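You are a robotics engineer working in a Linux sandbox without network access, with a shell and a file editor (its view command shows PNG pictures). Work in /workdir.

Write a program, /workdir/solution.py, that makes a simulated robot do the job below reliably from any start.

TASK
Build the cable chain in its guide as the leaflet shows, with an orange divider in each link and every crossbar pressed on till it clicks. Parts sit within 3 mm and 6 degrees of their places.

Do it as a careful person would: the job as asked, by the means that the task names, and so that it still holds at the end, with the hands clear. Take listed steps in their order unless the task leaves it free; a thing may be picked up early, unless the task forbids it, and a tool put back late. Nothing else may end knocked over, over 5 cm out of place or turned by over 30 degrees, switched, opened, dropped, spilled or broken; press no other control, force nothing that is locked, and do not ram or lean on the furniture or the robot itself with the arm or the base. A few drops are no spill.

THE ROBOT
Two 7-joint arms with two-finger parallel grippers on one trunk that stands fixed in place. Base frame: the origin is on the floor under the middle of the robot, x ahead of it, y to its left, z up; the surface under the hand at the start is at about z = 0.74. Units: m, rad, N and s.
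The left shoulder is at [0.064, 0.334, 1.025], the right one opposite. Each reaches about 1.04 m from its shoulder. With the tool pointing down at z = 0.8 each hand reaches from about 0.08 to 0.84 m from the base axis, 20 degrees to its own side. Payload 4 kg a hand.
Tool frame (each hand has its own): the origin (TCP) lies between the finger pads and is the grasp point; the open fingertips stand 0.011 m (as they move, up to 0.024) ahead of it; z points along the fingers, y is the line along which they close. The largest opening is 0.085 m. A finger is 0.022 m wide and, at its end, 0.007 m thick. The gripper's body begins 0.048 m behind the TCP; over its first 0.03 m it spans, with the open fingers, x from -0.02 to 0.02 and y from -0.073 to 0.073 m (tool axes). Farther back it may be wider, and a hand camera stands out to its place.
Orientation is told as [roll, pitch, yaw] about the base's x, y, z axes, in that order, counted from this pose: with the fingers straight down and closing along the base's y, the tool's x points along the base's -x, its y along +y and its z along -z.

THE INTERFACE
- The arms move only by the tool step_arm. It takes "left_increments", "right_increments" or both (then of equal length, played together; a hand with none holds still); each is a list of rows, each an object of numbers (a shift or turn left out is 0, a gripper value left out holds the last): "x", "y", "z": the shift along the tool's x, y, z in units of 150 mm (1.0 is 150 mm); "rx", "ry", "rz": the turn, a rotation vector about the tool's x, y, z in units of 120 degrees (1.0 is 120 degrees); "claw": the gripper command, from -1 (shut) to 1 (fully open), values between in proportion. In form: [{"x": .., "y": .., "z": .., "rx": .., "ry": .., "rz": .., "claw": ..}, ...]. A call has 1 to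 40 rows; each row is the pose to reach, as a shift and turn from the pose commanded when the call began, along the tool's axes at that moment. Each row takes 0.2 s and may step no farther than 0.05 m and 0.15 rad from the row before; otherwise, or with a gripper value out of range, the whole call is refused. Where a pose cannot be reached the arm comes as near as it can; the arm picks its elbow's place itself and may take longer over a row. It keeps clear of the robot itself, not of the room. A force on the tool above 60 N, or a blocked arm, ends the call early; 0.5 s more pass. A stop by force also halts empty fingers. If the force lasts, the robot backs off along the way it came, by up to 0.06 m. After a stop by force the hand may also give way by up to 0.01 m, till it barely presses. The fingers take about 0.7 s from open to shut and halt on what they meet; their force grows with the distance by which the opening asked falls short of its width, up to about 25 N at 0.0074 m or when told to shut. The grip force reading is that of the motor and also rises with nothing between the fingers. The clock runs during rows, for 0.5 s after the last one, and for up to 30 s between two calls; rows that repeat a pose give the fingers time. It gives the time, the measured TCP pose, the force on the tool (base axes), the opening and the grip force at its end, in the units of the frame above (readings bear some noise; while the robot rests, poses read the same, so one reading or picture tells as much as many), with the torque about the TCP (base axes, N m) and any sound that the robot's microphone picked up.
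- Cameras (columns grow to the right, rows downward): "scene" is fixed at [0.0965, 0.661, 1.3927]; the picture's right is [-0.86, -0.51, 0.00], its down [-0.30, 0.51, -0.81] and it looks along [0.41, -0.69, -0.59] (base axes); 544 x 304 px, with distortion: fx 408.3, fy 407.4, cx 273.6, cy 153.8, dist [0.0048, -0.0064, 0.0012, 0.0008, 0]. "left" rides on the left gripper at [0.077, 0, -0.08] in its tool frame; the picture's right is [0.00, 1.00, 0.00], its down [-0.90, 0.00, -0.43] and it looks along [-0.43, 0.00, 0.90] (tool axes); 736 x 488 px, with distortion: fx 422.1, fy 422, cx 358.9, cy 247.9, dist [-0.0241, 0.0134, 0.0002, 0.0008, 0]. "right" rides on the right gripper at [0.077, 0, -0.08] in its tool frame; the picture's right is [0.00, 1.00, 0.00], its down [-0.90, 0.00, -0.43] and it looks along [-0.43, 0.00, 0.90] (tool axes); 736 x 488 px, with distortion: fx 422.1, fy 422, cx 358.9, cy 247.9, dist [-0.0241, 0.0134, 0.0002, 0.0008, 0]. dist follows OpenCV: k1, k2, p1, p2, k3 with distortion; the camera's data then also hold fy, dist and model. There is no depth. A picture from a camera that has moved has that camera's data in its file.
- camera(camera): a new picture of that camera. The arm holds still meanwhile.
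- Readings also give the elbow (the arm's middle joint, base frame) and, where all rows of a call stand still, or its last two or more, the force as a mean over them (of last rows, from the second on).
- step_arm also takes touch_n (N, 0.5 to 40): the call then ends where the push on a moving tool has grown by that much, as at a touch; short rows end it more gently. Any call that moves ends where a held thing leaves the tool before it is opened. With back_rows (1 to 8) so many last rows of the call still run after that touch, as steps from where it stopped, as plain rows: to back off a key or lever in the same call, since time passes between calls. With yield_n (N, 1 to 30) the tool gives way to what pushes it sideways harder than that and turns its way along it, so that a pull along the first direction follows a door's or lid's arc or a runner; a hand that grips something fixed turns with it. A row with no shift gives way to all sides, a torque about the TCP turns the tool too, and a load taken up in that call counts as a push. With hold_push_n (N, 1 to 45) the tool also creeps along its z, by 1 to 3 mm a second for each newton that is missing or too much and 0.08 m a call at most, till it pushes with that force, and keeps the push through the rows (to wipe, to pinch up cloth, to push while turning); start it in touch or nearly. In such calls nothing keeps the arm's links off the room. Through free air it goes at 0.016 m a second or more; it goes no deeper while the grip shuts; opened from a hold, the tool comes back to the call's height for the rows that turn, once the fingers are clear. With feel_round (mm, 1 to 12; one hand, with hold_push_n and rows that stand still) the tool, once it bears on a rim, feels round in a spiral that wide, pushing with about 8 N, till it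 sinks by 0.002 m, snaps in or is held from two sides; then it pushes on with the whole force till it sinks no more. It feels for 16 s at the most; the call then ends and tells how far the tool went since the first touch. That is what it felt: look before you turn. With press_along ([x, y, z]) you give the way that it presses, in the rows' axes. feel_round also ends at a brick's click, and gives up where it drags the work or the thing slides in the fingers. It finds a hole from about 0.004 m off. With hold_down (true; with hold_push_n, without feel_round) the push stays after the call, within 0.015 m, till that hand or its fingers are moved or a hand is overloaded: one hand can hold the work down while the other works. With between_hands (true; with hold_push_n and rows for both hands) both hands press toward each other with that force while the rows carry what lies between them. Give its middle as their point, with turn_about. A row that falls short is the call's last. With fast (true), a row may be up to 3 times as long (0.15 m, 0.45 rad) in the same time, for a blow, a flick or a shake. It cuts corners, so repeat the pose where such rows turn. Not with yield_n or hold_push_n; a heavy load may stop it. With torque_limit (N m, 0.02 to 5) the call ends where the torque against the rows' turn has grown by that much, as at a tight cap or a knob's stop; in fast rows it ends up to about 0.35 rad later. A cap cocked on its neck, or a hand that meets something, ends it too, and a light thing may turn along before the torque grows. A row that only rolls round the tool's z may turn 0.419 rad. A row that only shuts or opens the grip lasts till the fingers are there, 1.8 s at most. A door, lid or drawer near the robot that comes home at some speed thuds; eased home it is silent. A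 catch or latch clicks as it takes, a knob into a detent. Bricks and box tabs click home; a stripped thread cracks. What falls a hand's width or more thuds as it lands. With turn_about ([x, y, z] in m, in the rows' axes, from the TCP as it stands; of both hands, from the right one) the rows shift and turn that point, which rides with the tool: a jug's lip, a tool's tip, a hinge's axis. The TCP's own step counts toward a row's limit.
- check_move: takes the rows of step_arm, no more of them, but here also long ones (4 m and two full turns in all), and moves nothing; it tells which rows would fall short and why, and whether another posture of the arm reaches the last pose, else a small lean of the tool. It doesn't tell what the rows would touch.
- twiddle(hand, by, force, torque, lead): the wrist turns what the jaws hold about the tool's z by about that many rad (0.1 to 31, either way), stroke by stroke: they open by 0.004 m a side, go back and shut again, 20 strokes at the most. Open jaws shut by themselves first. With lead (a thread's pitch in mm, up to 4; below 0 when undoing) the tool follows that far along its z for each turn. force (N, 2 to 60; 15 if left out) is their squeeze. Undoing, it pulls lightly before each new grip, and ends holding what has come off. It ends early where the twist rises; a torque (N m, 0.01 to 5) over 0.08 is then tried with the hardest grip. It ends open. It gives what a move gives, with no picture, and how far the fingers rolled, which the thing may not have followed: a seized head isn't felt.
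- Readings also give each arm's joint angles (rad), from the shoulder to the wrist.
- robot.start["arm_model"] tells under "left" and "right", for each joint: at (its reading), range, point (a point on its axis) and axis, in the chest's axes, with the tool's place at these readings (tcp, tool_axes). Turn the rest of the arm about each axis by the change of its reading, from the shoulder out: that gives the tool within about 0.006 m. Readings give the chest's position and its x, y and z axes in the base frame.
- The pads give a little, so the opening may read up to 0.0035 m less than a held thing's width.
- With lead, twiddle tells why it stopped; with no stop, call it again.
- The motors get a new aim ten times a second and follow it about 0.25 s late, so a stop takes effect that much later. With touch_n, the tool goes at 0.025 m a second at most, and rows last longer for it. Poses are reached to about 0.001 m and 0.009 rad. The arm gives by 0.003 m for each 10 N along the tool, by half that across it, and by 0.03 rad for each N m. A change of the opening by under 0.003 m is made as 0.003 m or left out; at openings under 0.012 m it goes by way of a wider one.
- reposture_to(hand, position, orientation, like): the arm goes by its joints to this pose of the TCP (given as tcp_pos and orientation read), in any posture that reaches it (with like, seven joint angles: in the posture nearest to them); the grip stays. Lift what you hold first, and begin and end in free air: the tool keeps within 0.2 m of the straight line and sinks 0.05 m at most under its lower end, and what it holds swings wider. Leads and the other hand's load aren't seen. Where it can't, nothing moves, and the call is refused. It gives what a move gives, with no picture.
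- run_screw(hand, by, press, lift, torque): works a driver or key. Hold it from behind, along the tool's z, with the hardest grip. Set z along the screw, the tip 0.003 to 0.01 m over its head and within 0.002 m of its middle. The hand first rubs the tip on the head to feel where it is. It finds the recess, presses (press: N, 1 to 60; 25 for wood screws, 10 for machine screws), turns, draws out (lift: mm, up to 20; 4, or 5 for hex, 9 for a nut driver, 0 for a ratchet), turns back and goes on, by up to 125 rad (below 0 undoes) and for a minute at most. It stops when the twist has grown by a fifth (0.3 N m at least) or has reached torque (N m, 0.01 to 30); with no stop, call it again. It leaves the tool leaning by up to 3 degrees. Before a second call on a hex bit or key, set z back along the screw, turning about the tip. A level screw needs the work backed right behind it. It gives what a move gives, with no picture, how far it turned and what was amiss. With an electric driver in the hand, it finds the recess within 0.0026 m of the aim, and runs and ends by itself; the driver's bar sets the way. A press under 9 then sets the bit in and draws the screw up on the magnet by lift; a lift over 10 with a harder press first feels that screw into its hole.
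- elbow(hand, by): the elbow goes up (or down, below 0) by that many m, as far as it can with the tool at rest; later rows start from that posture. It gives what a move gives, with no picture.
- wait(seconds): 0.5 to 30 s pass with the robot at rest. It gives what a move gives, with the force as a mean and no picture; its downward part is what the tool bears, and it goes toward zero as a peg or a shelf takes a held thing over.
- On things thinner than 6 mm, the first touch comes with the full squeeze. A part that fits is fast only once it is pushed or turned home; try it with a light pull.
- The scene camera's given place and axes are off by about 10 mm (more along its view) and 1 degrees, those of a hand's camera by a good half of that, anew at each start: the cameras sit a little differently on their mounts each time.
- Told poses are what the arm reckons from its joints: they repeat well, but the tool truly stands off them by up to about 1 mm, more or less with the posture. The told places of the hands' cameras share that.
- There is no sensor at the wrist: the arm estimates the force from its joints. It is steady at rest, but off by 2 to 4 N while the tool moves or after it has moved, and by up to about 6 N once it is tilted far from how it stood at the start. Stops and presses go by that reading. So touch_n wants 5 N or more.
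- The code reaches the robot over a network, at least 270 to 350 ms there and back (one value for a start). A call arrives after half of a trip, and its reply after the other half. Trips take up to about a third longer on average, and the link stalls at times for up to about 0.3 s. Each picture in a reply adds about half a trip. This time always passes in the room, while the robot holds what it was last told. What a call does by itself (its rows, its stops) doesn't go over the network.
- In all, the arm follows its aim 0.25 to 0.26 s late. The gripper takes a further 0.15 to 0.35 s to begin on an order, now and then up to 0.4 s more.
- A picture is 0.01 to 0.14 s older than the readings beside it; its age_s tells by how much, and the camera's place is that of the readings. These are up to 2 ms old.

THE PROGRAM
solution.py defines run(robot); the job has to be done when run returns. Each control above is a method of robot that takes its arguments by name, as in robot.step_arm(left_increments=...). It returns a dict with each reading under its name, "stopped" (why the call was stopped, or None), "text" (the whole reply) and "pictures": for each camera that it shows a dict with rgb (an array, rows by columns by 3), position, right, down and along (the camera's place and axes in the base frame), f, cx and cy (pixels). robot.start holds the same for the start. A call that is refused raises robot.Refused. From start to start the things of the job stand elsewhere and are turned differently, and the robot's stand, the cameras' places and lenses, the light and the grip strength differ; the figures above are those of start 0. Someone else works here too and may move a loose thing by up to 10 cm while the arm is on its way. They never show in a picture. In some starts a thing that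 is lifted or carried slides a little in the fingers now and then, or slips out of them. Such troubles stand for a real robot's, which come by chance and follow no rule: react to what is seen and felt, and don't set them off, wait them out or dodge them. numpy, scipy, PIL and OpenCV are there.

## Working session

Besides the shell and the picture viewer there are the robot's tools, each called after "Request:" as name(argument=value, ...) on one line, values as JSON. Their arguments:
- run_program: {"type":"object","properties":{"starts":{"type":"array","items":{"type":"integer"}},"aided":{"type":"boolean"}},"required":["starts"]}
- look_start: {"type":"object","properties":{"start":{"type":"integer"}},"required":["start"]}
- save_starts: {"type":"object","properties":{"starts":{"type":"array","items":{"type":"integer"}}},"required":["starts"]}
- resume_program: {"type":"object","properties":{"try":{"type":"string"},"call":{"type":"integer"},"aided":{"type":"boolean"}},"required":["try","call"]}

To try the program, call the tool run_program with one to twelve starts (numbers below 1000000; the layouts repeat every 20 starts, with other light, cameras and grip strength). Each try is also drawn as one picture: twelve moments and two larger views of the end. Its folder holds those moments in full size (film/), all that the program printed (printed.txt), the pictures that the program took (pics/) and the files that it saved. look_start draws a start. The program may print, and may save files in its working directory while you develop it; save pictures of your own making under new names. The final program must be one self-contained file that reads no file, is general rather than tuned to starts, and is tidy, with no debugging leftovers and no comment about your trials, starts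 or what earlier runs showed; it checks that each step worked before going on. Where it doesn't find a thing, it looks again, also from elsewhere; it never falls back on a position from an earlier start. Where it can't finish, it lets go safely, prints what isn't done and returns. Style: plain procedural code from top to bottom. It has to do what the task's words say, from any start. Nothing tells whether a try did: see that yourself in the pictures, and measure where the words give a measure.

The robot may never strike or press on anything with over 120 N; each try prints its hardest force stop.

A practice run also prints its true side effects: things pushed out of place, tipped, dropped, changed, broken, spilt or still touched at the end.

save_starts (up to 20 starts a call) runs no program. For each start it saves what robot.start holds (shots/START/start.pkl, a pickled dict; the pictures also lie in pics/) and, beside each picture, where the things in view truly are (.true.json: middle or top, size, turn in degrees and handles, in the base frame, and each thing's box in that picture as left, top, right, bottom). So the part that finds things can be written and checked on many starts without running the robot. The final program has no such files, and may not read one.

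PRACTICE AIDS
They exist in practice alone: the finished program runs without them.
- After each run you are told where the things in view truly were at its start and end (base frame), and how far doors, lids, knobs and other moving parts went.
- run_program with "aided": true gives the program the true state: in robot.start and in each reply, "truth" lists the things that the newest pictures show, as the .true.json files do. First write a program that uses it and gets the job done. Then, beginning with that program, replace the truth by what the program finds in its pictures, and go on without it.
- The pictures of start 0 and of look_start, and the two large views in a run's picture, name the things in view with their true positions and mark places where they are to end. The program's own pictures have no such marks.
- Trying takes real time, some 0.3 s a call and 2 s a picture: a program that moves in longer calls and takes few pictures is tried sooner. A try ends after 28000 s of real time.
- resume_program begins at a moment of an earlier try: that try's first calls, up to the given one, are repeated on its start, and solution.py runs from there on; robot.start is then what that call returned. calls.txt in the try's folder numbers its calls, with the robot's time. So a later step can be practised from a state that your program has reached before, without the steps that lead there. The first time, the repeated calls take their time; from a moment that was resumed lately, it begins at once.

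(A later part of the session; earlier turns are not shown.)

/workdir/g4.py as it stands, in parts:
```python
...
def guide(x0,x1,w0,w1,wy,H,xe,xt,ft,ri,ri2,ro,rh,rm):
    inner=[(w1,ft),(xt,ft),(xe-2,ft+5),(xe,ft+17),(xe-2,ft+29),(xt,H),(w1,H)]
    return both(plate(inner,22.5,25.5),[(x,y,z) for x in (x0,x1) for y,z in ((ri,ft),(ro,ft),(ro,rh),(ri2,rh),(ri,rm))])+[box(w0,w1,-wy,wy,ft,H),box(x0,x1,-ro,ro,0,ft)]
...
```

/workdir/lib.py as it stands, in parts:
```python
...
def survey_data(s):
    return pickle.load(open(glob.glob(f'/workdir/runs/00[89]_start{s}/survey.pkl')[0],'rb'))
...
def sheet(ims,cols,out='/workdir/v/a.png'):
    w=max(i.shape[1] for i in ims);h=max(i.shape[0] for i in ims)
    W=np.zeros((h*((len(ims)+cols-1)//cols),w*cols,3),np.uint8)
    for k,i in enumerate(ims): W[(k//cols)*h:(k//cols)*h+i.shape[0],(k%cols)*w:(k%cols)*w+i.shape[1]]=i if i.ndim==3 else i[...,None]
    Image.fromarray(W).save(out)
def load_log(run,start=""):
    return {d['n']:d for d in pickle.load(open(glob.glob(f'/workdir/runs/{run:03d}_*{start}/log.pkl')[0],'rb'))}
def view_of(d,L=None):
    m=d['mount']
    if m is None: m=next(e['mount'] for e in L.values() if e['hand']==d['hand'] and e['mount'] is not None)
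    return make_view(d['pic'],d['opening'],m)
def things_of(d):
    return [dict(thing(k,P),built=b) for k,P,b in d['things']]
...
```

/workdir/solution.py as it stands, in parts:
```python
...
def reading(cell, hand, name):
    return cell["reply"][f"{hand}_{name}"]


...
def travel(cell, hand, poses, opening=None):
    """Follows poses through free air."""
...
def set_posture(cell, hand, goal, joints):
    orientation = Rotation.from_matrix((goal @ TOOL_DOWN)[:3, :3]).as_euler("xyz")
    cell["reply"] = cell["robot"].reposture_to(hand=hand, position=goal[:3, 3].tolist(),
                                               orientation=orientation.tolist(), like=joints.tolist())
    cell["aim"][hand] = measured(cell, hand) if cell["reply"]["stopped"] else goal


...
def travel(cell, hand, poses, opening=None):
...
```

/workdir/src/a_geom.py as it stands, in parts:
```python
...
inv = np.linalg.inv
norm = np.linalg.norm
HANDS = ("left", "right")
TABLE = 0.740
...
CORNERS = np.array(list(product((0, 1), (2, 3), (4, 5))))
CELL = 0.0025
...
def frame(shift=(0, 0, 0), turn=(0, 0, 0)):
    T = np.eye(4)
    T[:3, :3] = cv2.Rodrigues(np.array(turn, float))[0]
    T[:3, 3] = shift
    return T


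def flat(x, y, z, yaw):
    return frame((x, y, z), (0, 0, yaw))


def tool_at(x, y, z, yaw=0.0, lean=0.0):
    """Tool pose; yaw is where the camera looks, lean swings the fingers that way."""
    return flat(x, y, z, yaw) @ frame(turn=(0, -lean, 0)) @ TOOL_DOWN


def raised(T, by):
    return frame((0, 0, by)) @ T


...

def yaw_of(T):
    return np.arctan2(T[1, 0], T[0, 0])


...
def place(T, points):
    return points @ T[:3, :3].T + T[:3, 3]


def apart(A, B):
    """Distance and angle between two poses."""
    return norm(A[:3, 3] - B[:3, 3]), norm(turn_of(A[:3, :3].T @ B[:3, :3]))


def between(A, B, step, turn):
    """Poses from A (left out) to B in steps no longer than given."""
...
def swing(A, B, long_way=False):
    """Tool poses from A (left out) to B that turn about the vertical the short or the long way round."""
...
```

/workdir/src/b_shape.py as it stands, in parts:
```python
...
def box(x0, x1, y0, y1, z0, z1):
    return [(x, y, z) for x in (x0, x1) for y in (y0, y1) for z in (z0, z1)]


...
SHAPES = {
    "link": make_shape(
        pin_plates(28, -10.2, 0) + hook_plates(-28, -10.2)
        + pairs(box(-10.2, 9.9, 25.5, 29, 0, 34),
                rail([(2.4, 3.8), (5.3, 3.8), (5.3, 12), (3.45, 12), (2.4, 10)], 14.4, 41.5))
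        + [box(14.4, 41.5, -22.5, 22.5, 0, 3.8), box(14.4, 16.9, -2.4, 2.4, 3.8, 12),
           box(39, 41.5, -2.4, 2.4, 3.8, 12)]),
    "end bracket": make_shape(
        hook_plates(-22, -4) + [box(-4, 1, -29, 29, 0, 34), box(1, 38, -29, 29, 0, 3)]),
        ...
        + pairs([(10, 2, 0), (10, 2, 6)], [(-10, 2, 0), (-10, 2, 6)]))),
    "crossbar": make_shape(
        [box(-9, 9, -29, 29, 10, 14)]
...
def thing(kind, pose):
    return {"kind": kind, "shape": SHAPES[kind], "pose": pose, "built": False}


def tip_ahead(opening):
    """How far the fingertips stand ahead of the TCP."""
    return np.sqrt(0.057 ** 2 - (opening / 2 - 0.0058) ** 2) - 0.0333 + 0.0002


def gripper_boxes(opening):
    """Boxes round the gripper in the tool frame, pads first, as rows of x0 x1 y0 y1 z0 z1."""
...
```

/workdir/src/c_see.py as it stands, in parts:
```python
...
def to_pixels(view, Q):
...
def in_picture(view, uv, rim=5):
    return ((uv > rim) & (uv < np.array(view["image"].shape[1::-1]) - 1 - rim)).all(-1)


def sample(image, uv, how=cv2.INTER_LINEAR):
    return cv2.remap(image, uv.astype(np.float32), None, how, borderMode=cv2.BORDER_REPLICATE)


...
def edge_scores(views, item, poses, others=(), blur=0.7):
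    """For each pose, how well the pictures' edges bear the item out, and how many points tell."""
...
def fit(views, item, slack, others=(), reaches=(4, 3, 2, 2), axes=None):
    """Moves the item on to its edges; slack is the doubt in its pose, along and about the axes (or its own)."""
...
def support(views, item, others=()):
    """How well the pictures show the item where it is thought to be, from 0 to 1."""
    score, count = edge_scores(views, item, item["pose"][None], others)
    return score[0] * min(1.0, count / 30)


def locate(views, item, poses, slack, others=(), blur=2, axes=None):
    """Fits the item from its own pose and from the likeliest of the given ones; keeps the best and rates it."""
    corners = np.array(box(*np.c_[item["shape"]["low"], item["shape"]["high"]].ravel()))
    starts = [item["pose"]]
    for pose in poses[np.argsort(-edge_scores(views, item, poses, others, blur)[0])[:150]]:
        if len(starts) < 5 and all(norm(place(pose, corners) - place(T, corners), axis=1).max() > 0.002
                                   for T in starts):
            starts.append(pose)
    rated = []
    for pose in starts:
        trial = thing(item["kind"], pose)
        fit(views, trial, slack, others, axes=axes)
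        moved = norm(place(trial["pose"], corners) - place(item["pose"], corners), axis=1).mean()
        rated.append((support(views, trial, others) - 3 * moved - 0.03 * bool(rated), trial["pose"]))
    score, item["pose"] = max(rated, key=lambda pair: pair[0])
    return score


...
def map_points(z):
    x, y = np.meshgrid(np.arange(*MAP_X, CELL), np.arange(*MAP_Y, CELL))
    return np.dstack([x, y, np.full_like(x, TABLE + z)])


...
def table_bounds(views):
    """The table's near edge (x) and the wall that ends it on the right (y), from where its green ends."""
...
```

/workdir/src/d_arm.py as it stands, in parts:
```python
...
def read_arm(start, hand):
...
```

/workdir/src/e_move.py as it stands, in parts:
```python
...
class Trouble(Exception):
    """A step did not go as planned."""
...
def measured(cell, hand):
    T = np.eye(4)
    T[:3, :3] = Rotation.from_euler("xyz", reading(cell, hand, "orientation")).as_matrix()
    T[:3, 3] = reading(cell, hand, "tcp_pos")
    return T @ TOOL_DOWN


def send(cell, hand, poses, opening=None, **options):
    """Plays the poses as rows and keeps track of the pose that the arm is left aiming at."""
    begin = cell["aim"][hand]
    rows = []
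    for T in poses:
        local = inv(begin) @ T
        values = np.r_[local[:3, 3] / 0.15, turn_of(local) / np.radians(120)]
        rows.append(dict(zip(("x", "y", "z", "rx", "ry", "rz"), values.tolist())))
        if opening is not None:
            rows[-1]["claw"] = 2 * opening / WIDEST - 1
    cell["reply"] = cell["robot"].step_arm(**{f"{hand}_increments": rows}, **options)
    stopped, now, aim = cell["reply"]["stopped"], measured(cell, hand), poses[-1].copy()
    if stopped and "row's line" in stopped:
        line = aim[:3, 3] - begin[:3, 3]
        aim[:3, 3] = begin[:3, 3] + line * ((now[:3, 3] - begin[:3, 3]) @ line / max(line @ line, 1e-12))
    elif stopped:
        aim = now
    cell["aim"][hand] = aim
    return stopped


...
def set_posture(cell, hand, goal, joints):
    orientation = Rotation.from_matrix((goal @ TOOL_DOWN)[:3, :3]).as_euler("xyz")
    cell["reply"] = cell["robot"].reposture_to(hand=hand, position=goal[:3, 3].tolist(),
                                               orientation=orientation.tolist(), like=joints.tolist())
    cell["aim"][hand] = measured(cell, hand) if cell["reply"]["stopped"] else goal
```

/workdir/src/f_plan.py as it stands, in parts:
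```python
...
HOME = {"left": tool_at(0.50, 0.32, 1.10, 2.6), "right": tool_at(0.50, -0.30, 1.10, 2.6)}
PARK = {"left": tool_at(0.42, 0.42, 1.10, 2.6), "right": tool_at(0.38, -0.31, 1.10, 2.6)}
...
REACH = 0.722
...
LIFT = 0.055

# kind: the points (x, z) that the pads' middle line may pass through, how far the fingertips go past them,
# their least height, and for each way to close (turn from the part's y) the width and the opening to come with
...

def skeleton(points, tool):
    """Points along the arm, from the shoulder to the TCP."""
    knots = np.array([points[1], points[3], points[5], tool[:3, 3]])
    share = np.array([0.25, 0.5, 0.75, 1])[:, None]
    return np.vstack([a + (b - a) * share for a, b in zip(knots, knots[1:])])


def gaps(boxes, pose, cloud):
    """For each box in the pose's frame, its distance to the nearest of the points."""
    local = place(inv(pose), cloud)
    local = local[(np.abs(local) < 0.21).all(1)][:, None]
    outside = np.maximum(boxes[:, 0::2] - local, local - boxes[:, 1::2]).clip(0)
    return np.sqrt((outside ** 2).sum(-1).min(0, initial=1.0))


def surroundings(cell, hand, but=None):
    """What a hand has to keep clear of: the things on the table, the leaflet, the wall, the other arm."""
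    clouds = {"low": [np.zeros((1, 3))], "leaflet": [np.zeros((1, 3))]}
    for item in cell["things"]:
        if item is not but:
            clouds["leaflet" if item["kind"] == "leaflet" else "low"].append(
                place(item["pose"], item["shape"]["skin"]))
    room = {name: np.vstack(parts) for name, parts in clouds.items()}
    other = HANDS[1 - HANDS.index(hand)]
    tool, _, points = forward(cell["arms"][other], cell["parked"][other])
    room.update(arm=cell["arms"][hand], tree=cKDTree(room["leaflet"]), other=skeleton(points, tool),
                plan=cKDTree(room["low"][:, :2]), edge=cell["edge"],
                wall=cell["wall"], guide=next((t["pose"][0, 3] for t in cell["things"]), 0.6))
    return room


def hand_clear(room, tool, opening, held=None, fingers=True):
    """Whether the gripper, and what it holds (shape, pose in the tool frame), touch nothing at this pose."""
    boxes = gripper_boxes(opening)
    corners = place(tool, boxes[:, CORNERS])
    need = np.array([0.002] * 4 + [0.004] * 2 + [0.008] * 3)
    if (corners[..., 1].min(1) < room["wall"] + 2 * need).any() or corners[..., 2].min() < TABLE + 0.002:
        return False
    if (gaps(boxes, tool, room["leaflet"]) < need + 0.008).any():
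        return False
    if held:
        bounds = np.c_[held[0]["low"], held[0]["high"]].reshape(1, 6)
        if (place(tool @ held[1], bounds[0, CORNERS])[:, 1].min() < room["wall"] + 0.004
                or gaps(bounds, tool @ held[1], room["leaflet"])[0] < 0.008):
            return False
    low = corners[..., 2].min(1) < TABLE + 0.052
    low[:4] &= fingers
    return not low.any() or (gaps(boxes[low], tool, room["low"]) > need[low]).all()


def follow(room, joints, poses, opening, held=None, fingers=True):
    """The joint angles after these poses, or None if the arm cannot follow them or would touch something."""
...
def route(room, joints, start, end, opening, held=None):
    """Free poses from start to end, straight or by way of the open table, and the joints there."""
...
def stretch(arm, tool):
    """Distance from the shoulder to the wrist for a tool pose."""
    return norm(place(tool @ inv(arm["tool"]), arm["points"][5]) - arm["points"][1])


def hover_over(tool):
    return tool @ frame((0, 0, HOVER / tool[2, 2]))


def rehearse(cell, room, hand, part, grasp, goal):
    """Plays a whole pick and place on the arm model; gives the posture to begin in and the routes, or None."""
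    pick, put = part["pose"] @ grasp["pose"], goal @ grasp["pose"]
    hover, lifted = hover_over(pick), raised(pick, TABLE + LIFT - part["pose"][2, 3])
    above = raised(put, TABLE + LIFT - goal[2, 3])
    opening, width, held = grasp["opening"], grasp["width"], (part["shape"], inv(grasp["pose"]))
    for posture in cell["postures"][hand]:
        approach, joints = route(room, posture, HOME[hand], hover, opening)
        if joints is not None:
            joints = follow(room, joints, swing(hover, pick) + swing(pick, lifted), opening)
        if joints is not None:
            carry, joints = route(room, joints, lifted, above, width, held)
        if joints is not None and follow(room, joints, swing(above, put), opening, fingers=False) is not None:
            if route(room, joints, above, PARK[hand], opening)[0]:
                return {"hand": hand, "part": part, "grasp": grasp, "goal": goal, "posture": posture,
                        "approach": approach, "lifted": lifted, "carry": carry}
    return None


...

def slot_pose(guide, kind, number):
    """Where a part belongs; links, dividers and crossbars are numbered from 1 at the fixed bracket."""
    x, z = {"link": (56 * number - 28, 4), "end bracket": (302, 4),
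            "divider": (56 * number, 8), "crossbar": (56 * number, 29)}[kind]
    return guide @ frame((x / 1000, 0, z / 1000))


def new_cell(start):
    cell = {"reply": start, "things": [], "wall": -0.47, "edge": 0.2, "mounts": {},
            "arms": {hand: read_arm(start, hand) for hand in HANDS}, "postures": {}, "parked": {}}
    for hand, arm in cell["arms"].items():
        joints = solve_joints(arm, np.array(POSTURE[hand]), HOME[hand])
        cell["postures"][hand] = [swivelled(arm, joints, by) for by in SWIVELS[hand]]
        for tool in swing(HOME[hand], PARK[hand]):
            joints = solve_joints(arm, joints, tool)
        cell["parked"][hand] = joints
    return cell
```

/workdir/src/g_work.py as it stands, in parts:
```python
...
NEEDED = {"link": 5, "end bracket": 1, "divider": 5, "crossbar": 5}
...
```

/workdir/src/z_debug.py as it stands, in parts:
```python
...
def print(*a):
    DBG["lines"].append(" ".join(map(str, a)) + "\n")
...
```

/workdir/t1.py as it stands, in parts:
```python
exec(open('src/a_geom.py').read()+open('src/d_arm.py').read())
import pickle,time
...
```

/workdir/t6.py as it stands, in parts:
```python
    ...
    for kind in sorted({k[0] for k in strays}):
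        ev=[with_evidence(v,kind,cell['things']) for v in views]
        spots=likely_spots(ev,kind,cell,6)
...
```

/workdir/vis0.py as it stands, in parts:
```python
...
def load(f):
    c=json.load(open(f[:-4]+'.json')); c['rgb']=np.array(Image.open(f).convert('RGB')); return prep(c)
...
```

```bash
cd /workdir; grep -h -A0 "held" runs/015_start100[02]/full.txt | awk '{print $NF}' | sort | uniq -c | tr '\n' ' '; python - <<'E'
s=open('src/b_shape.py').read()
s=s.replace('''def tip_ahead(opening):''','''def middle_of(item):
    return place(item["pose"], item["shape"]["middle"])


def foot(shape, pose):
    """Height of the shape's lowest point."""
    return place(pose, shape["hull"])[:, 2].min()


def on_table(shape, turned, x, y):
    """The pose that is turned like the given one and touches the table, with the shape's middle over x, y."""
    pose = frame((x, y, 0) - place(turned, shape["middle"])) @ turned
    return raised(pose, TABLE - foot(shape, pose))


def settled(shape, pose):
    """The pose turned the way in which the shape comes to rest when it is let go on the table."""
    for step in np.geomspace(0.04, 0.001, 300):
        corners = (shape["hull"] - shape["middle"]) @ pose[:3, :3].T
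        x, y, _ = corners[corners[:, 2].argmin()]
        pose = frame(turn=np.array([y, -x, 0]) * step / (np.hypot(x, y) + 1e-9)) @ pose
    return pose


def tip_ahead(opening):''')
open('src/b_shape.py','w').write(s)

s=open('src/a_geom.py').read()
s=s.replace('''def yaw_of(T):
    return np.arctan2(T[1, 0], T[0, 0])
''','''def tilt_of(T):
    return np.arccos(np.clip(T[2, 2], -1, 1))
''')
open('src/a_geom.py','w').write(s)

s=open('src/c_see.py').read()
s=s.replace('''def locate(views, item, poses''','''def corner_shift(shape, A, B):
    """How far the corners of the shape's box lie apart between two poses."""
    corners = np.c_[shape["low"], shape["high"]].ravel()[CORNERS]
    return norm(place(A, corners) - place(B, corners), axis=1)


def distinct(shape, poses, count, by):
    """The first so many of the poses that differ by more than the given distance."""
    chosen = []
    for pose in poses:
        if len(chosen) < count and all(corner_shift(shape, pose, other).max() > by for other in chosen):
            chosen.append(pose)
    return chosen


def locate(views, item, poses''')
a=s.index('    corners = np.array(box(*np.c_[item["shape"]["low"]'); b=s.index('        trial = thing(item["kind"], pose)')
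s=s[:a]+'''    likeliest = poses[np.argsort(-edge_scores(views, item, poses, others, blur)[0])[:150]]
    rated = []
    for pose in distinct(item["shape"], [item["pose"], *likeliest], 5, 0.002):
'''+s[b:]
s=s.replace('''norm(place(trial["pose"], corners) - place(item["pose"], corners), axis=1).mean()''','''corner_shift(item["shape"], trial["pose"], item["pose"]).mean()''')
open('src/c_see.py','w').write(s)

s=open('src/e_move.py').read()
s=s.replace('''def send(cell, hand, poses''','''def command(cell, name, **arguments):
    """Calls one of the robot's controls and keeps its reply; gives why it was stopped, if it was."""
    try:
        cell["reply"] = getattr(cell["robot"], name)(**arguments)
    except cell["robot"].Refused as refusal:
        raise Trouble(f"a move was refused: {refusal}")
    cell["clicks"] += "snap" in str(cell["reply"].get("heard"))
    return cell["reply"]["stopped"]


def send(cell, hand, poses''')
s=s.replace('''    cell["reply"] = cell["robot"].step_arm(**{f"{hand}_increments": rows}, **options)
    stopped, now, aim = cell["reply"]["stopped"], measured(cell, hand), poses[-1].copy()
''','''    stopped = command(cell, "step_arm", **{f"{hand}_increments": rows}, **options)
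    now, aim = measured(cell, hand), poses[-1].copy()
''')
a=s.index('    cell["reply"] = cell["robot"].reposture_to')
s=s[:a]+'''    stopped = command(cell, "reposture_to", hand=hand, position=goal[:3, 3].tolist(),
                      orientation=orientation.tolist(), like=joints.tolist())
    cell["aim"][hand] = measured(cell, hand) if stopped else goal
    if stopped:
        raise Trouble(f"the {hand} arm was stopped: {stopped}")
'''
open('src/e_move.py','w').write(s)
E
grep -n "yaw_of" src/*.py
cat > src/c_stray.py <<'E'


# ---------------------------------------------------------------- finding parts that lie anyhow

# kind: the kinds whose colour can be taken for its own
ALIKE = {"link": ("link", "end bracket", "leaflet"), "end bracket": ("link", "guide", "crossbar", "leaflet"),
         "divider": ("divider", "rack", "leaflet"), "crossbar": ("crossbar", "leaflet")}
SQUARE = Rotation.create_group("O").as_matrix()


def has_colour(colour, kind):
    red, green, blue = np.moveaxis(colour + 0.01, -1, 0)
    grey = (red + blue > 2.17 * green) & (red < 1.45 * green)
    return {"link": grey & (green < 0.7), "end bracket": grey & (green > 0.4), "divider": red > 2.3 * blue,
            "crossbar": grey & (green > 0.6) & (blue > 0.99 * red)}[kind]


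def with_evidence(view, kind, known):
    """The view with, per pixel, 1 where only a missing part of the kind fits, -1 where none can be, else 0."""
    evidence = np.where(has_colour(view["colour"], kind), 1, -1).astype(np.float32)
    unlike, alike = np.zeros((2, *evidence.shape), np.uint8)
    for item in known:
        for solid in item["shape"]["solids"]:
            corners = place(inv(view["camera"]) @ item["pose"], solid)
            if corners[:, 2].min() > 0.01:
                cv2.fillConvexPoly(alike if item["kind"] in ALIKE[kind] else unlike,
                                   cv2.convexHull(to_pixels(view, corners).astype(np.int32)), 1)
    evidence[unlike > 0] = evidence[unlike > 0].clip(-0.2)
    evidence[cv2.dilate(alike, np.ones((5, 5))) > 0] = 0
    return dict(view, evidence=cv2.GaussianBlur(evidence, (0, 0), 1.5))


def votes(views, points):
    """The mean evidence for a table of points, over the pictures that show them."""
    total, count = 0, 0.7
    for view in views:
        uv = to_pixels(view, place(inv(view["camera"]), points))
        shown = in_picture(view, uv) * sample(view["clear"], uv)
        total, count = total + shown * sample(view["evidence"], uv), count + shown
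    return total / count


def likely_spots(views, kind, edge, wall):
    """The places on the table where most of the kind's colour is not accounted for."""
    spots = map_points(0)
    x, y = spots[..., 0], spots[..., 1]
    mass = np.max([votes(views, map_points(z)) for z in (0.003, 0.012, 0.024, 0.04)], axis=0)
    mass = (mass - 0.15).clip(0) * (x > edge + 0.005) * (x < 0.97) * (y > wall + 0.005) * (y < 0.44)
    mass = cv2.GaussianBlur(mass, (0, 0), 0.4 * SHAPES[kind]["radius"] / CELL)
    peaks = np.argwhere((mass == cv2.dilate(mass, np.ones((21, 21)))) & (mass > 0.01))
    return [spots[i, j] for i, j in peaks[np.argsort(-mass[tuple(peaks.T)])[:6]]]


def jiggled(shape, poses, shift, turn, random):
    """The poses moved at random about the shape's middle; none sinks into the table."""
    moved = poses.copy()
    moved[:, :3, :3] = Rotation.from_rotvec(random.normal(0, turn, (len(poses), 3))).as_matrix() @ poses[:, :3, :3]
    moved[:, :3, 3] += (poses - moved)[:, :3, :3] @ shape["middle"] + random.normal(0, shift, (len(poses), 3))
    moved[:, 2, 3] = np.maximum(moved[:, 2, 3], TABLE - (moved[:, 2, :3] @ shape["hull"].T).min(1))
    return moved


def colour_merit(views, shape, poses):
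    """How well the evidence covers the shape at each pose; lower poses are likelier."""
    skin = shape["skin"][::len(shape["skin"]) // 120]
    points = skin @ np.swapaxes(poses[:, :3, :3], 1, 2) + poses[:, None, :3, 3]
    return votes(views, points).mean(1) - 3 * (points[..., 2].mean(1) - TABLE)


def colour_guesses(views, shape, spot, free, random):
    """Poses near the spot that fit the evidence: any if free is 1, those flat on the table if it is 0."""
    shift, turn = np.array([1, 1, free]), np.array([free, free, 1])
    poses = np.tile(frame(spot - (0, 0, 0.1)), (960, 1, 1))
    poses[:, :3, :3] = np.tile(SQUARE, (40, 1, 1))
    poses[:, :3, 3] -= poses[:, :3, :3] @ shape["middle"]
    poses = jiggled(shape, poses, 0.2 * shape["radius"] * shift, turn, random)
    merits = colour_merit(views, shape, poses)
    for size in np.geomspace(1, 0.1, 40):
        trials = jiggled(shape, poses, 0.006 * size * shift, 0.25 * size * turn, random)
        tried = colour_merit(views, shape, trials)
        poses[tried > merits], merits = trials[tried > merits], np.maximum(tried, merits)
    return distinct(shape, poses[np.argsort(-merits)], 16 if free else 8, 0.2 * shape["radius"])


def pose_anyhow(views, kind, spot, known):
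    """How well the pictures bear out a part of the kind near the spot, however it lies, and that part."""
    shape, random, rated = SHAPES[kind], np.random.default_rng(0), []
    views = [view for view in views if in_picture(view, to_pixels(view, place(inv(view["camera"]), spot)), 30)]
    for pose in [T for free in (0, 1) if views for T in colour_guesses(views, shape, spot, free, random)]:
        item = thing(kind, pose)
        for size, blur in ((1, 2.5), (0.5, 1.5)):
            trials = jiggled(shape, np.tile(item["pose"], (600, 1, 1)), 0.002 * size, 0.07 * size, random)
            trials[0] = item["pose"]
            item["pose"] = trials[edge_scores(views, item, trials, known, blur)[0].argmax()]
        fit(views, item, [0.004] * 3 + [0.1] * 3, known, reaches=(3, 2, 2))
        merit = colour_merit(views, shape, item["pose"][None])[0]
        rated.append((support(views, item, known) + 0.3 * (merit - 0.4), item))
    score, item = max(rated, key=lambda pair: pair[0], default=(0, thing(kind, frame(spot))))
    rest = on_table(shape, settled(shape, item["pose"]), *middle_of(item)[:2])
    if corner_shift(shape, rest, item["pose"]).max() < 0.003:
        item["pose"] = rest
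    return score, item


def chamfer_up(views, item, others):
    """Turns a divider's pose end for end if the pictures show its chamfered corners at the other end."""
    flipped = item["pose"] @ frame((0, 0, 0.029), (np.pi, 0, 0))
    tips = np.array([(x, y, z) for z in (0.0004, 0.0286) for x in (-0.0096, 0.0096) for y in (-0.002, 0.002)])
    lead = 0
    for view in map(in_orange, views):
        scores = []
        for pose in (item["pose"], flipped):
            trial = thing("divider", pose)
            fit([view], trial, [0.002] * 3 + [0.03] * 3, others, reaches=(4, 3, 2))
            scores.append(support([view], trial, others))
        lead += scores[0] - scores[1]
    if lead < 0:
        item["pose"] = flipped
E
python - <<'E'
s=open('/workdir/src/f_plan.py').read()
a=s.index('# kind: the points (x, z) that'); b=s.index('def skeleton')
s=s[:a]+'''# kind: how far the fingertips go past the point of a pinch and how far they stay above the part's foot, and the
# pinches: the axis to close along, the point midway between the two faces, their distance (all in mm)
GRIPS = {"link": (11, 13, [(1, (-4, 0, 24), 58), (1, (-14, 0, 24), 58)]),
         "end bracket": (11, 13, [(1, (-8, 0, 24), 58)]),
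         "divider": (10, 12, [(1, (0, 0, 22), 4)]),
         "crossbar": (4.5, 4.5, [(1, (0, 0, 12), 58)])}
# further pinches, good only for moving a part about or turning it
PINCHES = {"link": [(1, (-4, 0, 10), 58), (2, (0, -26, 17), 34), (2, (0, 26, 17), 34)]
           + [(1, (0, y, z), 6.5) for y in (-25.75, 25.75) for z in (24, 10)],
           "end bracket": [(1, (-8, 0, 10), 58), (2, (-8, -22, 17), 34), (2, (-8, 22, 17), 34),
                           (0, (-1.5, 0, 24), 5), (2, (22, -20, 1.5), 3), (2, (22, 20, 1.5), 3)],
           "divider": [(0, (0, 0, z), 20) for z in (20, 14.5, 9)] + [(2, (x, 0, 14.5), 29) for x in (0, -5, 5)]
           + [(1, (0, 0, 7), 4)],
           "crossbar": [(0, (0, y, 12), 18) for y in (0, -18, 18)] + [(1, (x, 0, 12), 58) for x in (-5, 5)]}
CLOSING = [frame(turn=(0, 0, np.pi / 2)), np.eye(4), frame(turn=(np.pi / 2, 0, 0))]


def pinch_poses(part, goal, pinch, steepest):
    """Tool poses in the part's frame for a pinch, with the fingertips clear of its foot here and at the goal."""
    (axis, point, width), (depth, margin, _) = pinch, GRIPS[part["kind"]]
    point, ahead = np.array(point) / 1000, tip_ahead(width / 1000)
    tips = gripper_boxes(width / 1000)[:2, CORNERS].reshape(-1, 3)
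    for flip, angle in product((0, np.pi), np.arange(48) * np.pi / 24):
        pose = frame(point) @ CLOSING[axis] @ tool_at(0, 0, 0, flip, angle) @ frame((0, 0, depth / 1000 - ahead))
        if max(np.pi - tilt_of(T @ pose) for T in (part["pose"], goal)) < steepest:
            for T in (part["pose"], goal):
                floor = foot(part["shape"], T)
                least = floor + np.clip(place(T, point)[2] - floor - 0.006, 0.0007, margin / 1000)
                up = (T @ pose)[2, :3] * [1, 0, 1]
                pose = pose @ frame(up / (up @ up) * max(least - place(T @ pose, tips)[:, 2].min(), 0))
            yield pose


def grasps(part, goal, building):
    """Ways to hold a part on its way to the goal; one that is only moved may also be taken askew."""
    pinches = GRIPS[part["kind"]][2] + ([] if building else PINCHES[part["kind"]])
    skin, found = part["shape"]["skin"], []
    only_moved = not building and abs(tilt_of(goal) - tilt_of(part["pose"])) < 0.5
    for rank, pinch in enumerate(pinches):
        width, pivot = pinch[2] / 1000, frame(np.array(pinch[1]) / 1000)
        for pose in pinch_poses(part, goal, pinch, 0.8 if building else 1.06):
            if gaps(gripper_boxes(width + 0.001), pose, skin).min() == 0:
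                continue
            for skew in (0, -0.25, 0.25, -0.5, 0.5) if only_moved and width < 0.03 else (0,):
                askew = pivot @ frame(turn=skew * part["pose"][2, :3]) @ inv(pivot) @ pose
                span = width / np.cos(skew) + 0.022 * np.tan(abs(skew))
                opening = max(span + 0.01, 0.02)
                tools = [T @ askew for T in (part["pose"], goal)]
                cost = sum(1.5 * (np.pi - tilt_of(T)) ** 2 + 0.2 * max(-T[2, 0], 0) for T in tools)
                if gaps(gripper_boxes(opening), askew, skin).min() > 0.001:
                    found.append({"pose": askew, "width": width, "span": span, "opening": opening, "skew": skew,
                                  "cost": cost + 0.1 * min(rank, 3) + 2 * abs(skew) + 0.5 * bool(skew)})
    return found


'''+s[b:]
s=s.replace('''                plan=cKDTree(room["low"][:, :2]), edge=cell["edge"],
                wall=cell["wall"], guide''','''                plan=cKDTree(room["low"][:, :2]), top=max(room["low"][:, 2].max(), TABLE), edge=cell["edge"],
                wall=cell["wall"], guide''')
s=s.replace('''or corners[..., 2].min() < TABLE + 0.002:
        return False''','''or (corners[..., 2].min(1) < TABLE + need - 0.0015).any():
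        return False''')
s=s.replace('''                or gaps(bounds, tool @ held[1], room["leaflet"])[0] < 0.008):''','''                or gaps(bounds, tool @ held[1], room["leaflet"])[0] < 0.008
                or foot(held[0], tool @ held[1]) < room["top"] + 0.002):''')
s=s.replace('low = corners[..., 2].min(1) < TABLE + 0.052','low = corners[..., 2].min(1) < room["top"] + need')
a=s.index('def rehearse'); b=s.index('def slot_pose')
s=s[:a]+'''def approaches(cell, room, hand, pick, lifted, opening):
    """The postures in which the arm can take hold and lift, each with the route there and the joints after it."""
    found, hover = [], hover_over(pick)
    if all(hand_clear(room, tool, opening) for tool in between(hover, pick, 0.01, 1)[::-1]):
        for posture in cell["postures"][hand]:
            poses, joints = route(room, posture, HOME[hand], hover, opening)
            joints = follow(room, joints, swing(hover, pick) + swing(pick, lifted), opening) if poses else None
            found += [] if joints is None else [(posture, poses, joints)]
    return found


def delivery(room, joints, step):
    """The route on which the lifted part can be carried, if the arm can also put it down and leave."""
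    grasp, put = step["grasp"], step["goal"] @ step["grasp"]["pose"]
    leave = step["above"] if step["building"] else hover_over(put)
    if hand_clear(room, put, grasp["opening"], fingers=not step["building"]):
        held = (step["part"]["shape"], inv(grasp["pose"]))
        carry, joints = route(room, joints, step["lifted"], step["above"], grasp["width"], held)
        if carry:
            down = swing(step["above"], put) + swing(put, leave)
            joints = follow(room, joints, down, grasp["opening"], fingers=not step["building"])
        if joints is not None and route(room, joints, leave, PARK[step["hand"]], grasp["opening"])[0]:
            return carry
    return None


def plan(cell, part, goals, building):
    """The easiest way to bring a part to one of the goals, played through on the arm model, or None."""
    rooms = {hand: surroundings(cell, hand, but=part) for hand in HANDS}
    level = max(TABLE + LIFT, rooms["left"]["top"] + 0.012) + 0.02 * (tilt_of(part["pose"]) > 0.5)
    rises = [level - foot(part["shape"], T) for T in (part["pose"], goals[0])]
    options = []
    for (hand, room), grasp in product(rooms.items(), grasps(part, goals[0], building)):
        pick = part["pose"] @ grasp["pose"]
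        far = max(stretch(room["arm"], T) for T in (pick, raised(pick, rises[0]), hover_over(pick)))
        failures = sum(np.less(apart(pick, tool), (0.01, 0.3)).all() for tool in cell["failed"])
        for goal in goals if far < REACH else []:
            put = goal @ grasp["pose"]
            farthest = max(far, stretch(room["arm"], put), stretch(room["arm"], raised(put, rises[1])))
            cost = grasp["cost"] + 12 * max(farthest - 0.67, 0) + farthest + 0.02 * apart(pick, put)[1]
            if farthest < REACH:
                options.append((cost + 0.3 * failures, {
                    "hand": hand, "part": part, "grasp": grasp, "goal": goal, "building": building,
                    "lifted": raised(pick, rises[0]), "above": raised(put, rises[1])}))
    ways, tries = {}, 0
    for _, step in sorted(options, key=lambda option: option[0]):
        hand, grasp = step["hand"], step["grasp"]
        if (hand, id(grasp)) not in ways:
            ways[hand, id(grasp)] = approaches(cell, rooms[hand], hand, part["pose"] @ grasp["pose"],
                                               step["lifted"], grasp["opening"])
        for posture, approach, joints in ways[hand, id(grasp)]:
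            carry, tries = delivery(rooms[hand], joints, step), tries + 1
            if carry:
                return dict(step, posture=posture, approach=approach, carry=carry)
        if tries > 600:
            break
    return None


def astray(part):
    """Whether a loose part does anything but stand upright on the table or in the rack."""
    return tilt_of(part["pose"]) > 0.1 or part["pose"][2, 3] > TABLE + 0.002 and "rack" not in part


def turns(part):
    """Ways to have a part turned when it is let go, first those from which it settles most nearly upright."""
    shape, pose, tilt = part["shape"], part["pose"], tilt_of(part["pose"])
    axes = [np.cross(pose[:3, 2], (0, 0, 1))] if tilt < 2.6 else [s * pose[:3, k] for k in (1, 0) for s in (1, -1)]
    rated = []
    for axis, angle in product(axes, [tilt, *np.radians(np.arange(120, 30, -10))] if tilt > 0.01 else []):
        turned, less = (frame(turn=a * axis / norm(axis)) @ pose for a in (angle, angle - 0.15))
        rest = settled(shape, turned)
        left, fall = tilt_of(rest), apart(rest, turned)[1]
        sure = fall < 0.06 or abs(tilt_of(settled(shape, less)) - left) < 0.2
        if angle <= tilt and sure and left < max(tilt - 0.7, 0.1):
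            rated.append((left + 0.5 * fall, turned))
    return [turned for _, turned in sorted(rated, key=lambda pair: pair[0])] + [settled(shape, pose)]


def free_spots(cell, part, turned):
    """Poses on the open table, within easy reach of both hands, in which the part could be set down."""
    room = surroundings(cell, "left", but=part)
    spots = np.array(list(product(np.arange(cell["edge"] + 0.07, room["guide"], 0.02), np.arange(-0.3, 0.3, 0.02))))
    free = room["plan"].query(spots)[0] - part["shape"]["radius"]
    cost = np.abs(spots - (0.46, 0)) @ (1, 0.5) + 4 * (0.05 - free).clip(0)
    chosen = []
    for spot in spots[free > 0.012][np.argsort(cost[free > 0.012])]:
        if len(chosen) < 2 and all(norm(spot - other) > 0.07 for other in chosen):
            chosen.append(spot)
    return [on_table(part["shape"], flat(0, 0, 0, yaw) @ turned, *spot)
            for spot in chosen for yaw in np.arange(8) * np.pi / 4]


def plan_step(cell, kind, goals):
    """What to do next: set right a part that has fallen, build one in, or move one to where it can be taken."""
    def misses(part):
        return sum(norm(tool[:3, 3] - middle_of(part)) < 0.04 for tool in cell["failed"]) // 2

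    loose = sorted((item for item in cell["things"] if item["kind"] in GRIPS and not item["built"]),
                   key=lambda item: -item["pose"][1, 3])
    ready = [part for part in loose if part["kind"] == kind and not astray(part)]
    jobs = ([(part, False) for part in loose if astray(part)]
            + [(part, building) for building in (True, False) for part in ready])
    for part, building in sorted(jobs, key=lambda job: misses(job[0])):
        for places in [goals] if building else [free_spots(cell, part, turned) for turned in turns(part)]:
            step = plan(cell, part, places, building) if places else None
            if step:
                return step
    return None


'''+s[b:]
s=s.replace('''    cell = {"reply": start, "things": [], "wall": -0.47, "edge": 0.2, "mounts": {},
            "arms": {hand: read_arm(start, hand) for hand in HANDS}, "postures": {}, "parked": {}}''','''    """All that the program knows; things[0] is the guide."""
    cell = {"reply": start, "things": [], "links": [], "held": None, "failed": [], "clicks": 0, "wall": -0.47,
            "edge": 0.2, "mounts": {}, "arms": {hand: read_arm(start, hand) for hand in HANDS}, "postures": {},
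            "parked": {}}
    cell["aim"] = {hand: measured(cell, hand) for hand in HANDS}''')
open('/workdir/src/f_plan.py','w').write(s)
E
cat > t4.py <<'E'
from lib import *
def world(run,st,n=12):
    L=load_log(run,st); cell=new_cell(pickle.load(open(f'shots/{st%20}/start.pkl','rb')))
    cell['things']=things_of(L[n]); cell['edge'],cell['wall']=table_bounds([view_of(L[k],L) for k in range(1,12)])
    return cell
def describe(p):
    g=p['grasp']; a,b=p['part']['pose']@g['pose'],p['goal']@g['pose']
    f=lambda T:f'{np.degrees(np.arcsin(-T[2,0])):.0f}'+(f'r{np.degrees(np.arcsin(T[2,1])):.0f}' if abs(T[2,1])>0.05 else '')
    return p['hand'][0].upper()+f(a)+('' if p['building'] else f"(>{f(b)} w{g['width']*1000:.0f} s{g['skew']} t{np.degrees(tilt_of(p['goal'])):.0f})")
def play(cell,tag,kinds=NEEDED):
    out='';t0=time.time()
    for t in cell['things']:
        if t['kind']=='divider' and abs(t['pose'][2,3]-0.748)<0.001: t['rack']=1
    for kind,n in [(a,k+1) for a,c in NEEDED.items() for k in range(c)]:
        G=slot_pose(cell['things'][0]['pose'],kind,n); goals=[G]+([G@flat(0,0,0,np.pi)] if kind in('divider','crossbar') else [])
        if kind not in kinds:
            next(t for t in cell['things'] if t['kind']==kind and not t['built']).update(pose=G,built=True); continue
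        for tr in range(5):
            p=plan_step(cell,kind,goals)
            if not p: out+=f' {kind[0]}{n}:NONE{[t["pose"][:2,3].round(2).tolist() for t in cell["things"] if t["kind"]==kind and not t["built"]]}'; break
            out+=f' {p["part"]["kind"][0]}{n}:'+describe(p)
            part=p['part']; part['pose']=p['goal']; part['built']=p['building']
            if p['building']: break
            part['pose']=on_table(part['shape'],settled(part['shape'],part['pose']),*middle_of(part)[:2])
    print(tag,f'{time.time()-t0:.0f}s',out,flush=True)
if __name__=='__main__':
  W=pickle.load(open('worlds.pkl','rb'))
  for s in map(int,sys.argv[1:]):
    if s>=1000: cell=world(15,s)
    else:
        cell=new_cell(pickle.load(open(f'shots/{s%20}/start.pkl','rb')))
        cell['things']=[thing(k,P) for k,P in W[s][0]]; cell['edge'],cell['wall']=W[s][1]
        rack=cell['things'][2]['pose']; cell['things']+=[thing('divider',rack@frame((0,0.042*k,0.008))) for k in range(-2,3)]
    play(cell,s)
E
export OMP_NUM_THREADS=1; (timeout 560 python t4.py 1 17 23 25 > /tmp/o1 2>&1 &  timeout 560 python t4.py 34 1002 1004 > /tmp/o2 2>&1; wait); cat /tmp/o1 /tmp/o2
```

```text
     31 --      10 0.004       1 0.018      21 0.058 1 9s  l1:L-15 l2:L-22 l3:R-8 l4:R-8 l5:R-0 e1:R-38 d1:R-15 d2:R-15 d3:R-7 d4:R0 d5:R0 c1:R-15 c2:R-7 c3:R-23(>-23 w58 s0 t0) c3:R-7 c4:R7(>8 w18 s0 t0) c4:R0 c5:NONE[[0.9, -0.52]]
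17 8s  l1:L-7 l2:L-15 l3:R-15 l4:R-15 l5:R-30(>-30 w6 s0 t0) l5:R-7 e1:R-45 d1:R-22 d2:R-15 d3:R-15 d4:R-15 d5:R-8 c1:L-7 c2:R-15 c3:R-15 c4:R-8 c5:R8
23 20s  l1:L-0 l2:L-0 l3:L-0 l4:R0 l5:R-0 e1:L-0 d1:R0 d2:R0 d3:R0 d4:R0 d5:R0 c1:L-0 c2:L-0 c3:L38 c4:R0 c5:R-0(>0 w18 s0 t0) c5:R0
25 6s  l1:L0 l2:L0 l3:L-8 l4:R-0 l5:L-15(>-15 w6 s0 t0) l5:R0 e1:R-45 d1:R-15 d2:R-8 d3:R-8 d4:R-0 d5:R-0 c1:R-15 c2:R-7 c3:R-7 c4:R8 c5:R8
34 8s  l1:L-8 l2:L-15 l3:R-15 l4:R-15 l5:R-8 e1:L-37 d1:R-23 d2:R-15 d3:R-15 d4:R-15 d5:R-8 c1:R-30 c2:R-15 c3:R23 c4:R0(>-0 w18 s0 t0) c4:R-7 c5:NONE[[0.88, -0.41]]
1002 8s  l1:L-0 l2:L0 l3:L0 l4:R0 l5:R-0 e1:R-7 d1:R-8 d2:R-0 d3:R-0 d4:R-0 d5:R-0 c1:R8 c2:R-0 c3:R8 c4:R-0(>0 w18 s0 t0) c4:R0 c5:R8(>7 w18 s0 t0) c5:R-0
1004 7s  l1:L0 l2:L-7 l3:R-0 l4:R-0 l5:R-0 e1:R-30 d1:R-15 d2:R-7 d3:R0 d4:R0 d5:R0 c1:R-15 c2:R-7 c3:R0 c4:R8(>8 w18 s0 t0) c4:R0 c5:NONE[[0.82, -0.47]]
```

```bash
cd /workdir; cat > /tmp/a.py <<'E'
import sys; sys.path.insert(0,'/workdir')
from t4 import *
W=pickle.load(open('worlds.pkl','rb'))
for s,xy in ((1,(0.9,-0.52)),(34,(0.88,-0.41)),(1004,(0.82,-0.47))):
    if s>=1000: cell=world(15,s)
    else:
        cell=new_cell(pickle.load(open(f'shots/{s%20}/start.pkl','rb')))
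        cell['things']=[thing(k,P) for k,P in W[s][0]]; cell['edge'],cell['wall']=W[s][1]
    part=min(cell['things'],key=lambda t:norm(t['pose'][:2,3]-xy))
    cell['things']=[t for t in cell['things'] if t is part or t['kind'] in('guide','leaflet','rack')]
    lf=cell['things'][1]
    print(s,'part',part['pose'][:2,3],np.degrees(np.arctan2(part['pose'][1,0],part['pose'][0,0])).round(),'wall',round(cell['wall'],3),'leaflet',place(lf['pose'],lf['shape']['hull'])[[0,2,5,7]].round(2).tolist())
    room=surroundings(cell,'right',but=part); rows=[]
    for g in grasps(part,part['pose'],False):
        pick=part['pose']@g['pose']; lifted=raised(pick,0.055)
        far=max(stretch(room['arm'],T) for T in (pick,lifted,hover_over(pick)))
        if far>0.74: continue
        hc=all(hand_clear(room,T,g['opening']) for T in between(hover_over(pick),pick,0.01,1))
        wrist=place(pick@inv(room['arm']['tool']),room['arm']['points'][5])
        ap=len(approaches(cell,room,'right',pick,lifted,g['opening'])) if hc else -1
        rows.append((hc,ap,round(far,3),round(np.degrees(np.arcsin(-pick[2,0]))),g['width'],g['skew'],wrist.round(2).tolist(),round(room['tree'].query(wrist)[0],3)))
    print(len(rows),'clear',sum(r[0] for r in rows),'appr',sum(r[1]>0 for r in rows))
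    for r in sorted(rows,key=lambda r:(-r[0],r[2]))[:40:5]: print('  ',*r)
E
python /tmp/a.py
```

```text
1 part [ 0.899 -0.517] 54.0 wall -0.585 leaflet [[0.83, -0.03, 0.74], [0.83, -0.03, 0.74], [0.93, -0.46, 1.01], [0.93, -0.46, 1.01]]
138 clear 0 appr 0
   False -1 0.566 -60 0.018 0.5 [0.6, -0.47, 0.92] 0.25
   False -1 0.584 53 0.018 0.5 [0.63, -0.47, 0.96] 0.247
   False -1 0.6 -53 0.018 0.5 [0.64, -0.48, 0.96] 0.236
   False -1 0.602 60 0.018 0.25 [0.65, -0.42, 0.92] 0.209
   False -1 0.613 -45 0.018 0.25 [0.67, -0.42, 0.99] 0.225
   False -1 0.615 53 0.018 0 [0.67, -0.35, 0.96] 0.212
   False -1 0.626 -45 0.018 0.5 [0.67, -0.49, 0.99] 0.227
   False -1 0.629 60 0.018 0 [0.68, -0.36, 0.92] 0.185
34 part [ 0.879 -0.408] 168.0 wall -0.485 leaflet [[0.91, 0.22, 0.74], [0.91, 0.22, 0.74], [0.96, -0.22, 1.0], [0.95, -0.22, 1.0]]
64 clear 0 appr 0
   False -1 0.546 -60 0.058 0 [0.6, -0.35, 0.92] 0.314
   False -1 0.556 60 0.058 0 [0.61, -0.35, 0.92] 0.308
   False -1 0.573 -53 0.058 0 [0.63, -0.36, 0.95] 0.302
   False -1 0.593 45 0.058 0 [0.65, -0.36, 0.98] 0.299
   False -1 0.624 38 0.058 0 [0.69, -0.37, 1.01] 0.29
   False -1 0.656 30 0.058 0 [0.71, -0.37, 1.03] 0.279
   False -1 0.695 23 0.058 0 [0.75, -0.38, 1.05] 0.261
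   False -1 0.701 -23 0.058 0 [0.76, -0.38, 1.05] 0.257
1004 part [ 0.823 -0.472] 118.0 wall -0.535 leaflet [[0.84, 0.07, 0.74], [0.84, 0.07, 0.74], [0.93, -0.36, 1.01], [0.93, -0.36, 1.01]]
246 clear 1 appr 0
   True 0 0.729 15 0.058 0 [0.78, -0.39, 1.06] 0.166
   False -1 0.518 -60 0.018 -0.5 [0.55, -0.46, 0.92] 0.313
   False -1 0.524 60 0.018 -0.25 [0.53, -0.55, 0.92] 0.372
   False -1 0.536 -53 0.018 -0.5 [0.58, -0.46, 0.96] 0.309
   False -1 0.547 45 0.018 -0.5 [0.59, -0.47, 0.99] 0.314
   False -1 0.557 -45 0.018 -0.25 [0.58, -0.53, 0.99] 0.351
   False -1 0.561 53 0.018 -0.25 [0.59, -0.52, 0.96] 0.332
   False -1 0.575 -60 0.018 0 [0.55, -0.61, 0.92] 0.395
```

```bash
cd /workdir; cat > /tmp/a.py <<'E'
import sys; sys.path.insert(0,'/workdir')
from lib import *
ims=[cv2.resize(np.array(Image.open(f'shots/{s}/pics/000_scene.png').convert('RGB')),None,fx=1.3,fy=1.3) for s in (1,14)]
L=load_log(15,1004); ims.append(L[9]['pic']['rgb'][::-1,::-1][:400,:707]); ims.append(survey_data(34)[8]['pic']['rgb'][::-1,::-1][:400,:707].astype(np.uint8))
sheet(ims,2)
E
python /tmp/a.py
```

```text
(no output)
```

View /workdir/v/a.png

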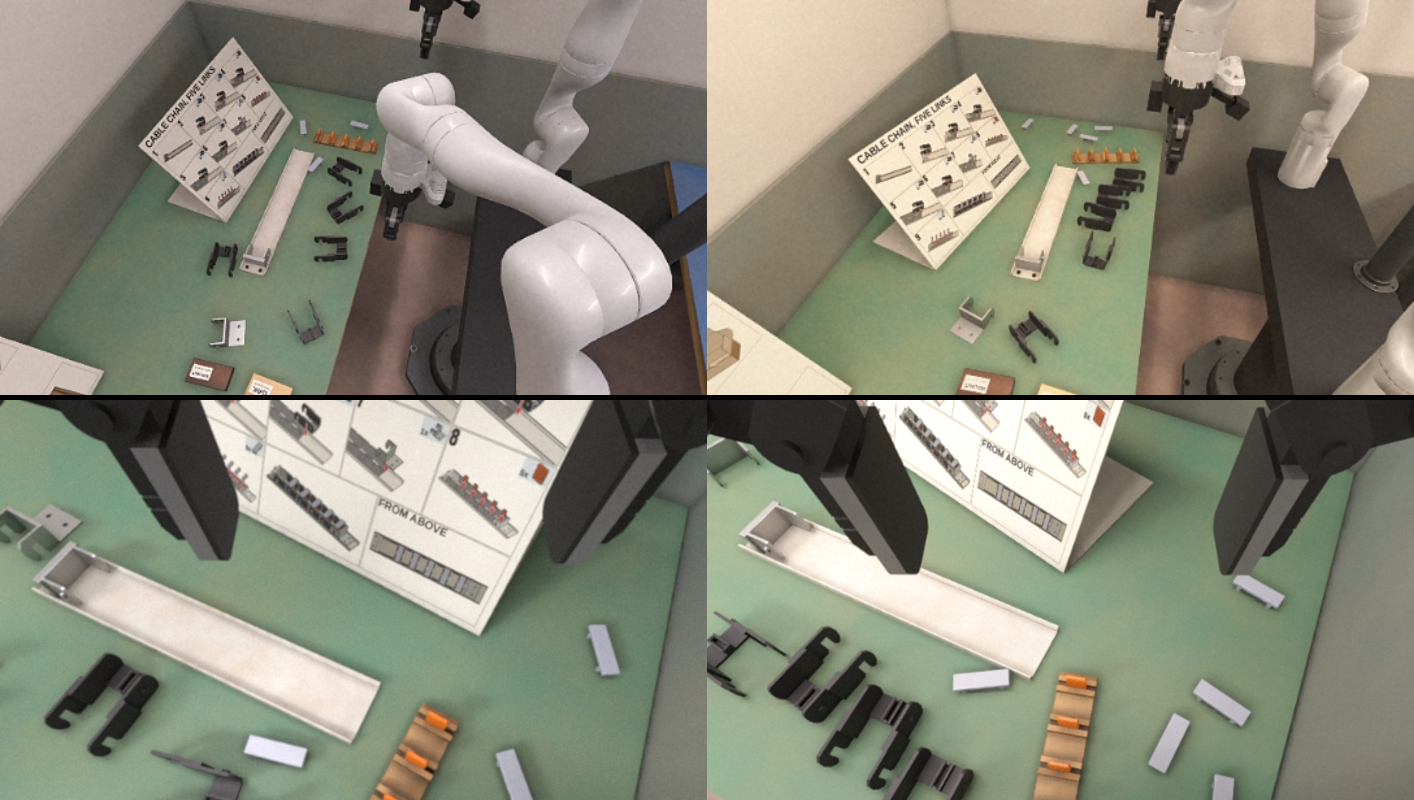

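```bash
cd /workdir; cp solution.py /tmp/fallback15.py; cat src/[a-f]*.py > solution.py; cat >> solution.py <<'E'

def run(robot):
    print([a for a in dir(robot) if not a.startswith('_')])
    cell = new_cell(robot.start); cell["robot"] = robot
    hand = "right"; start = cell["aim"][hand]
    travel(cell, hand, swing(start, frame((0.5, -0.3, 1.1) - start[:3, 3]) @ start))
    set_posture(cell, hand, HOME[hand], cell["postures"][hand][0])
    for z in (1.0, 0.86):
        T = tool_at(0.5, -0.42, z, 1.57, -0.6)
        travel(cell, hand, swing(cell["aim"][hand], T), 0)
        send(cell, hand, between(T, frame((0, -0.12, 0)) @ T, 0.004, 1), touch_n=6)
        M = measured(cell, hand)
        print(z, cell["reply"]["stopped"], place(M, gripper_boxes(0)[:, CORNERS])[..., 1].min(1).round(4), reading(cell, hand, "contact_force"))
        travel(cell, hand, swing(cell["aim"][hand], T))
E
```

```text
(no output)
```

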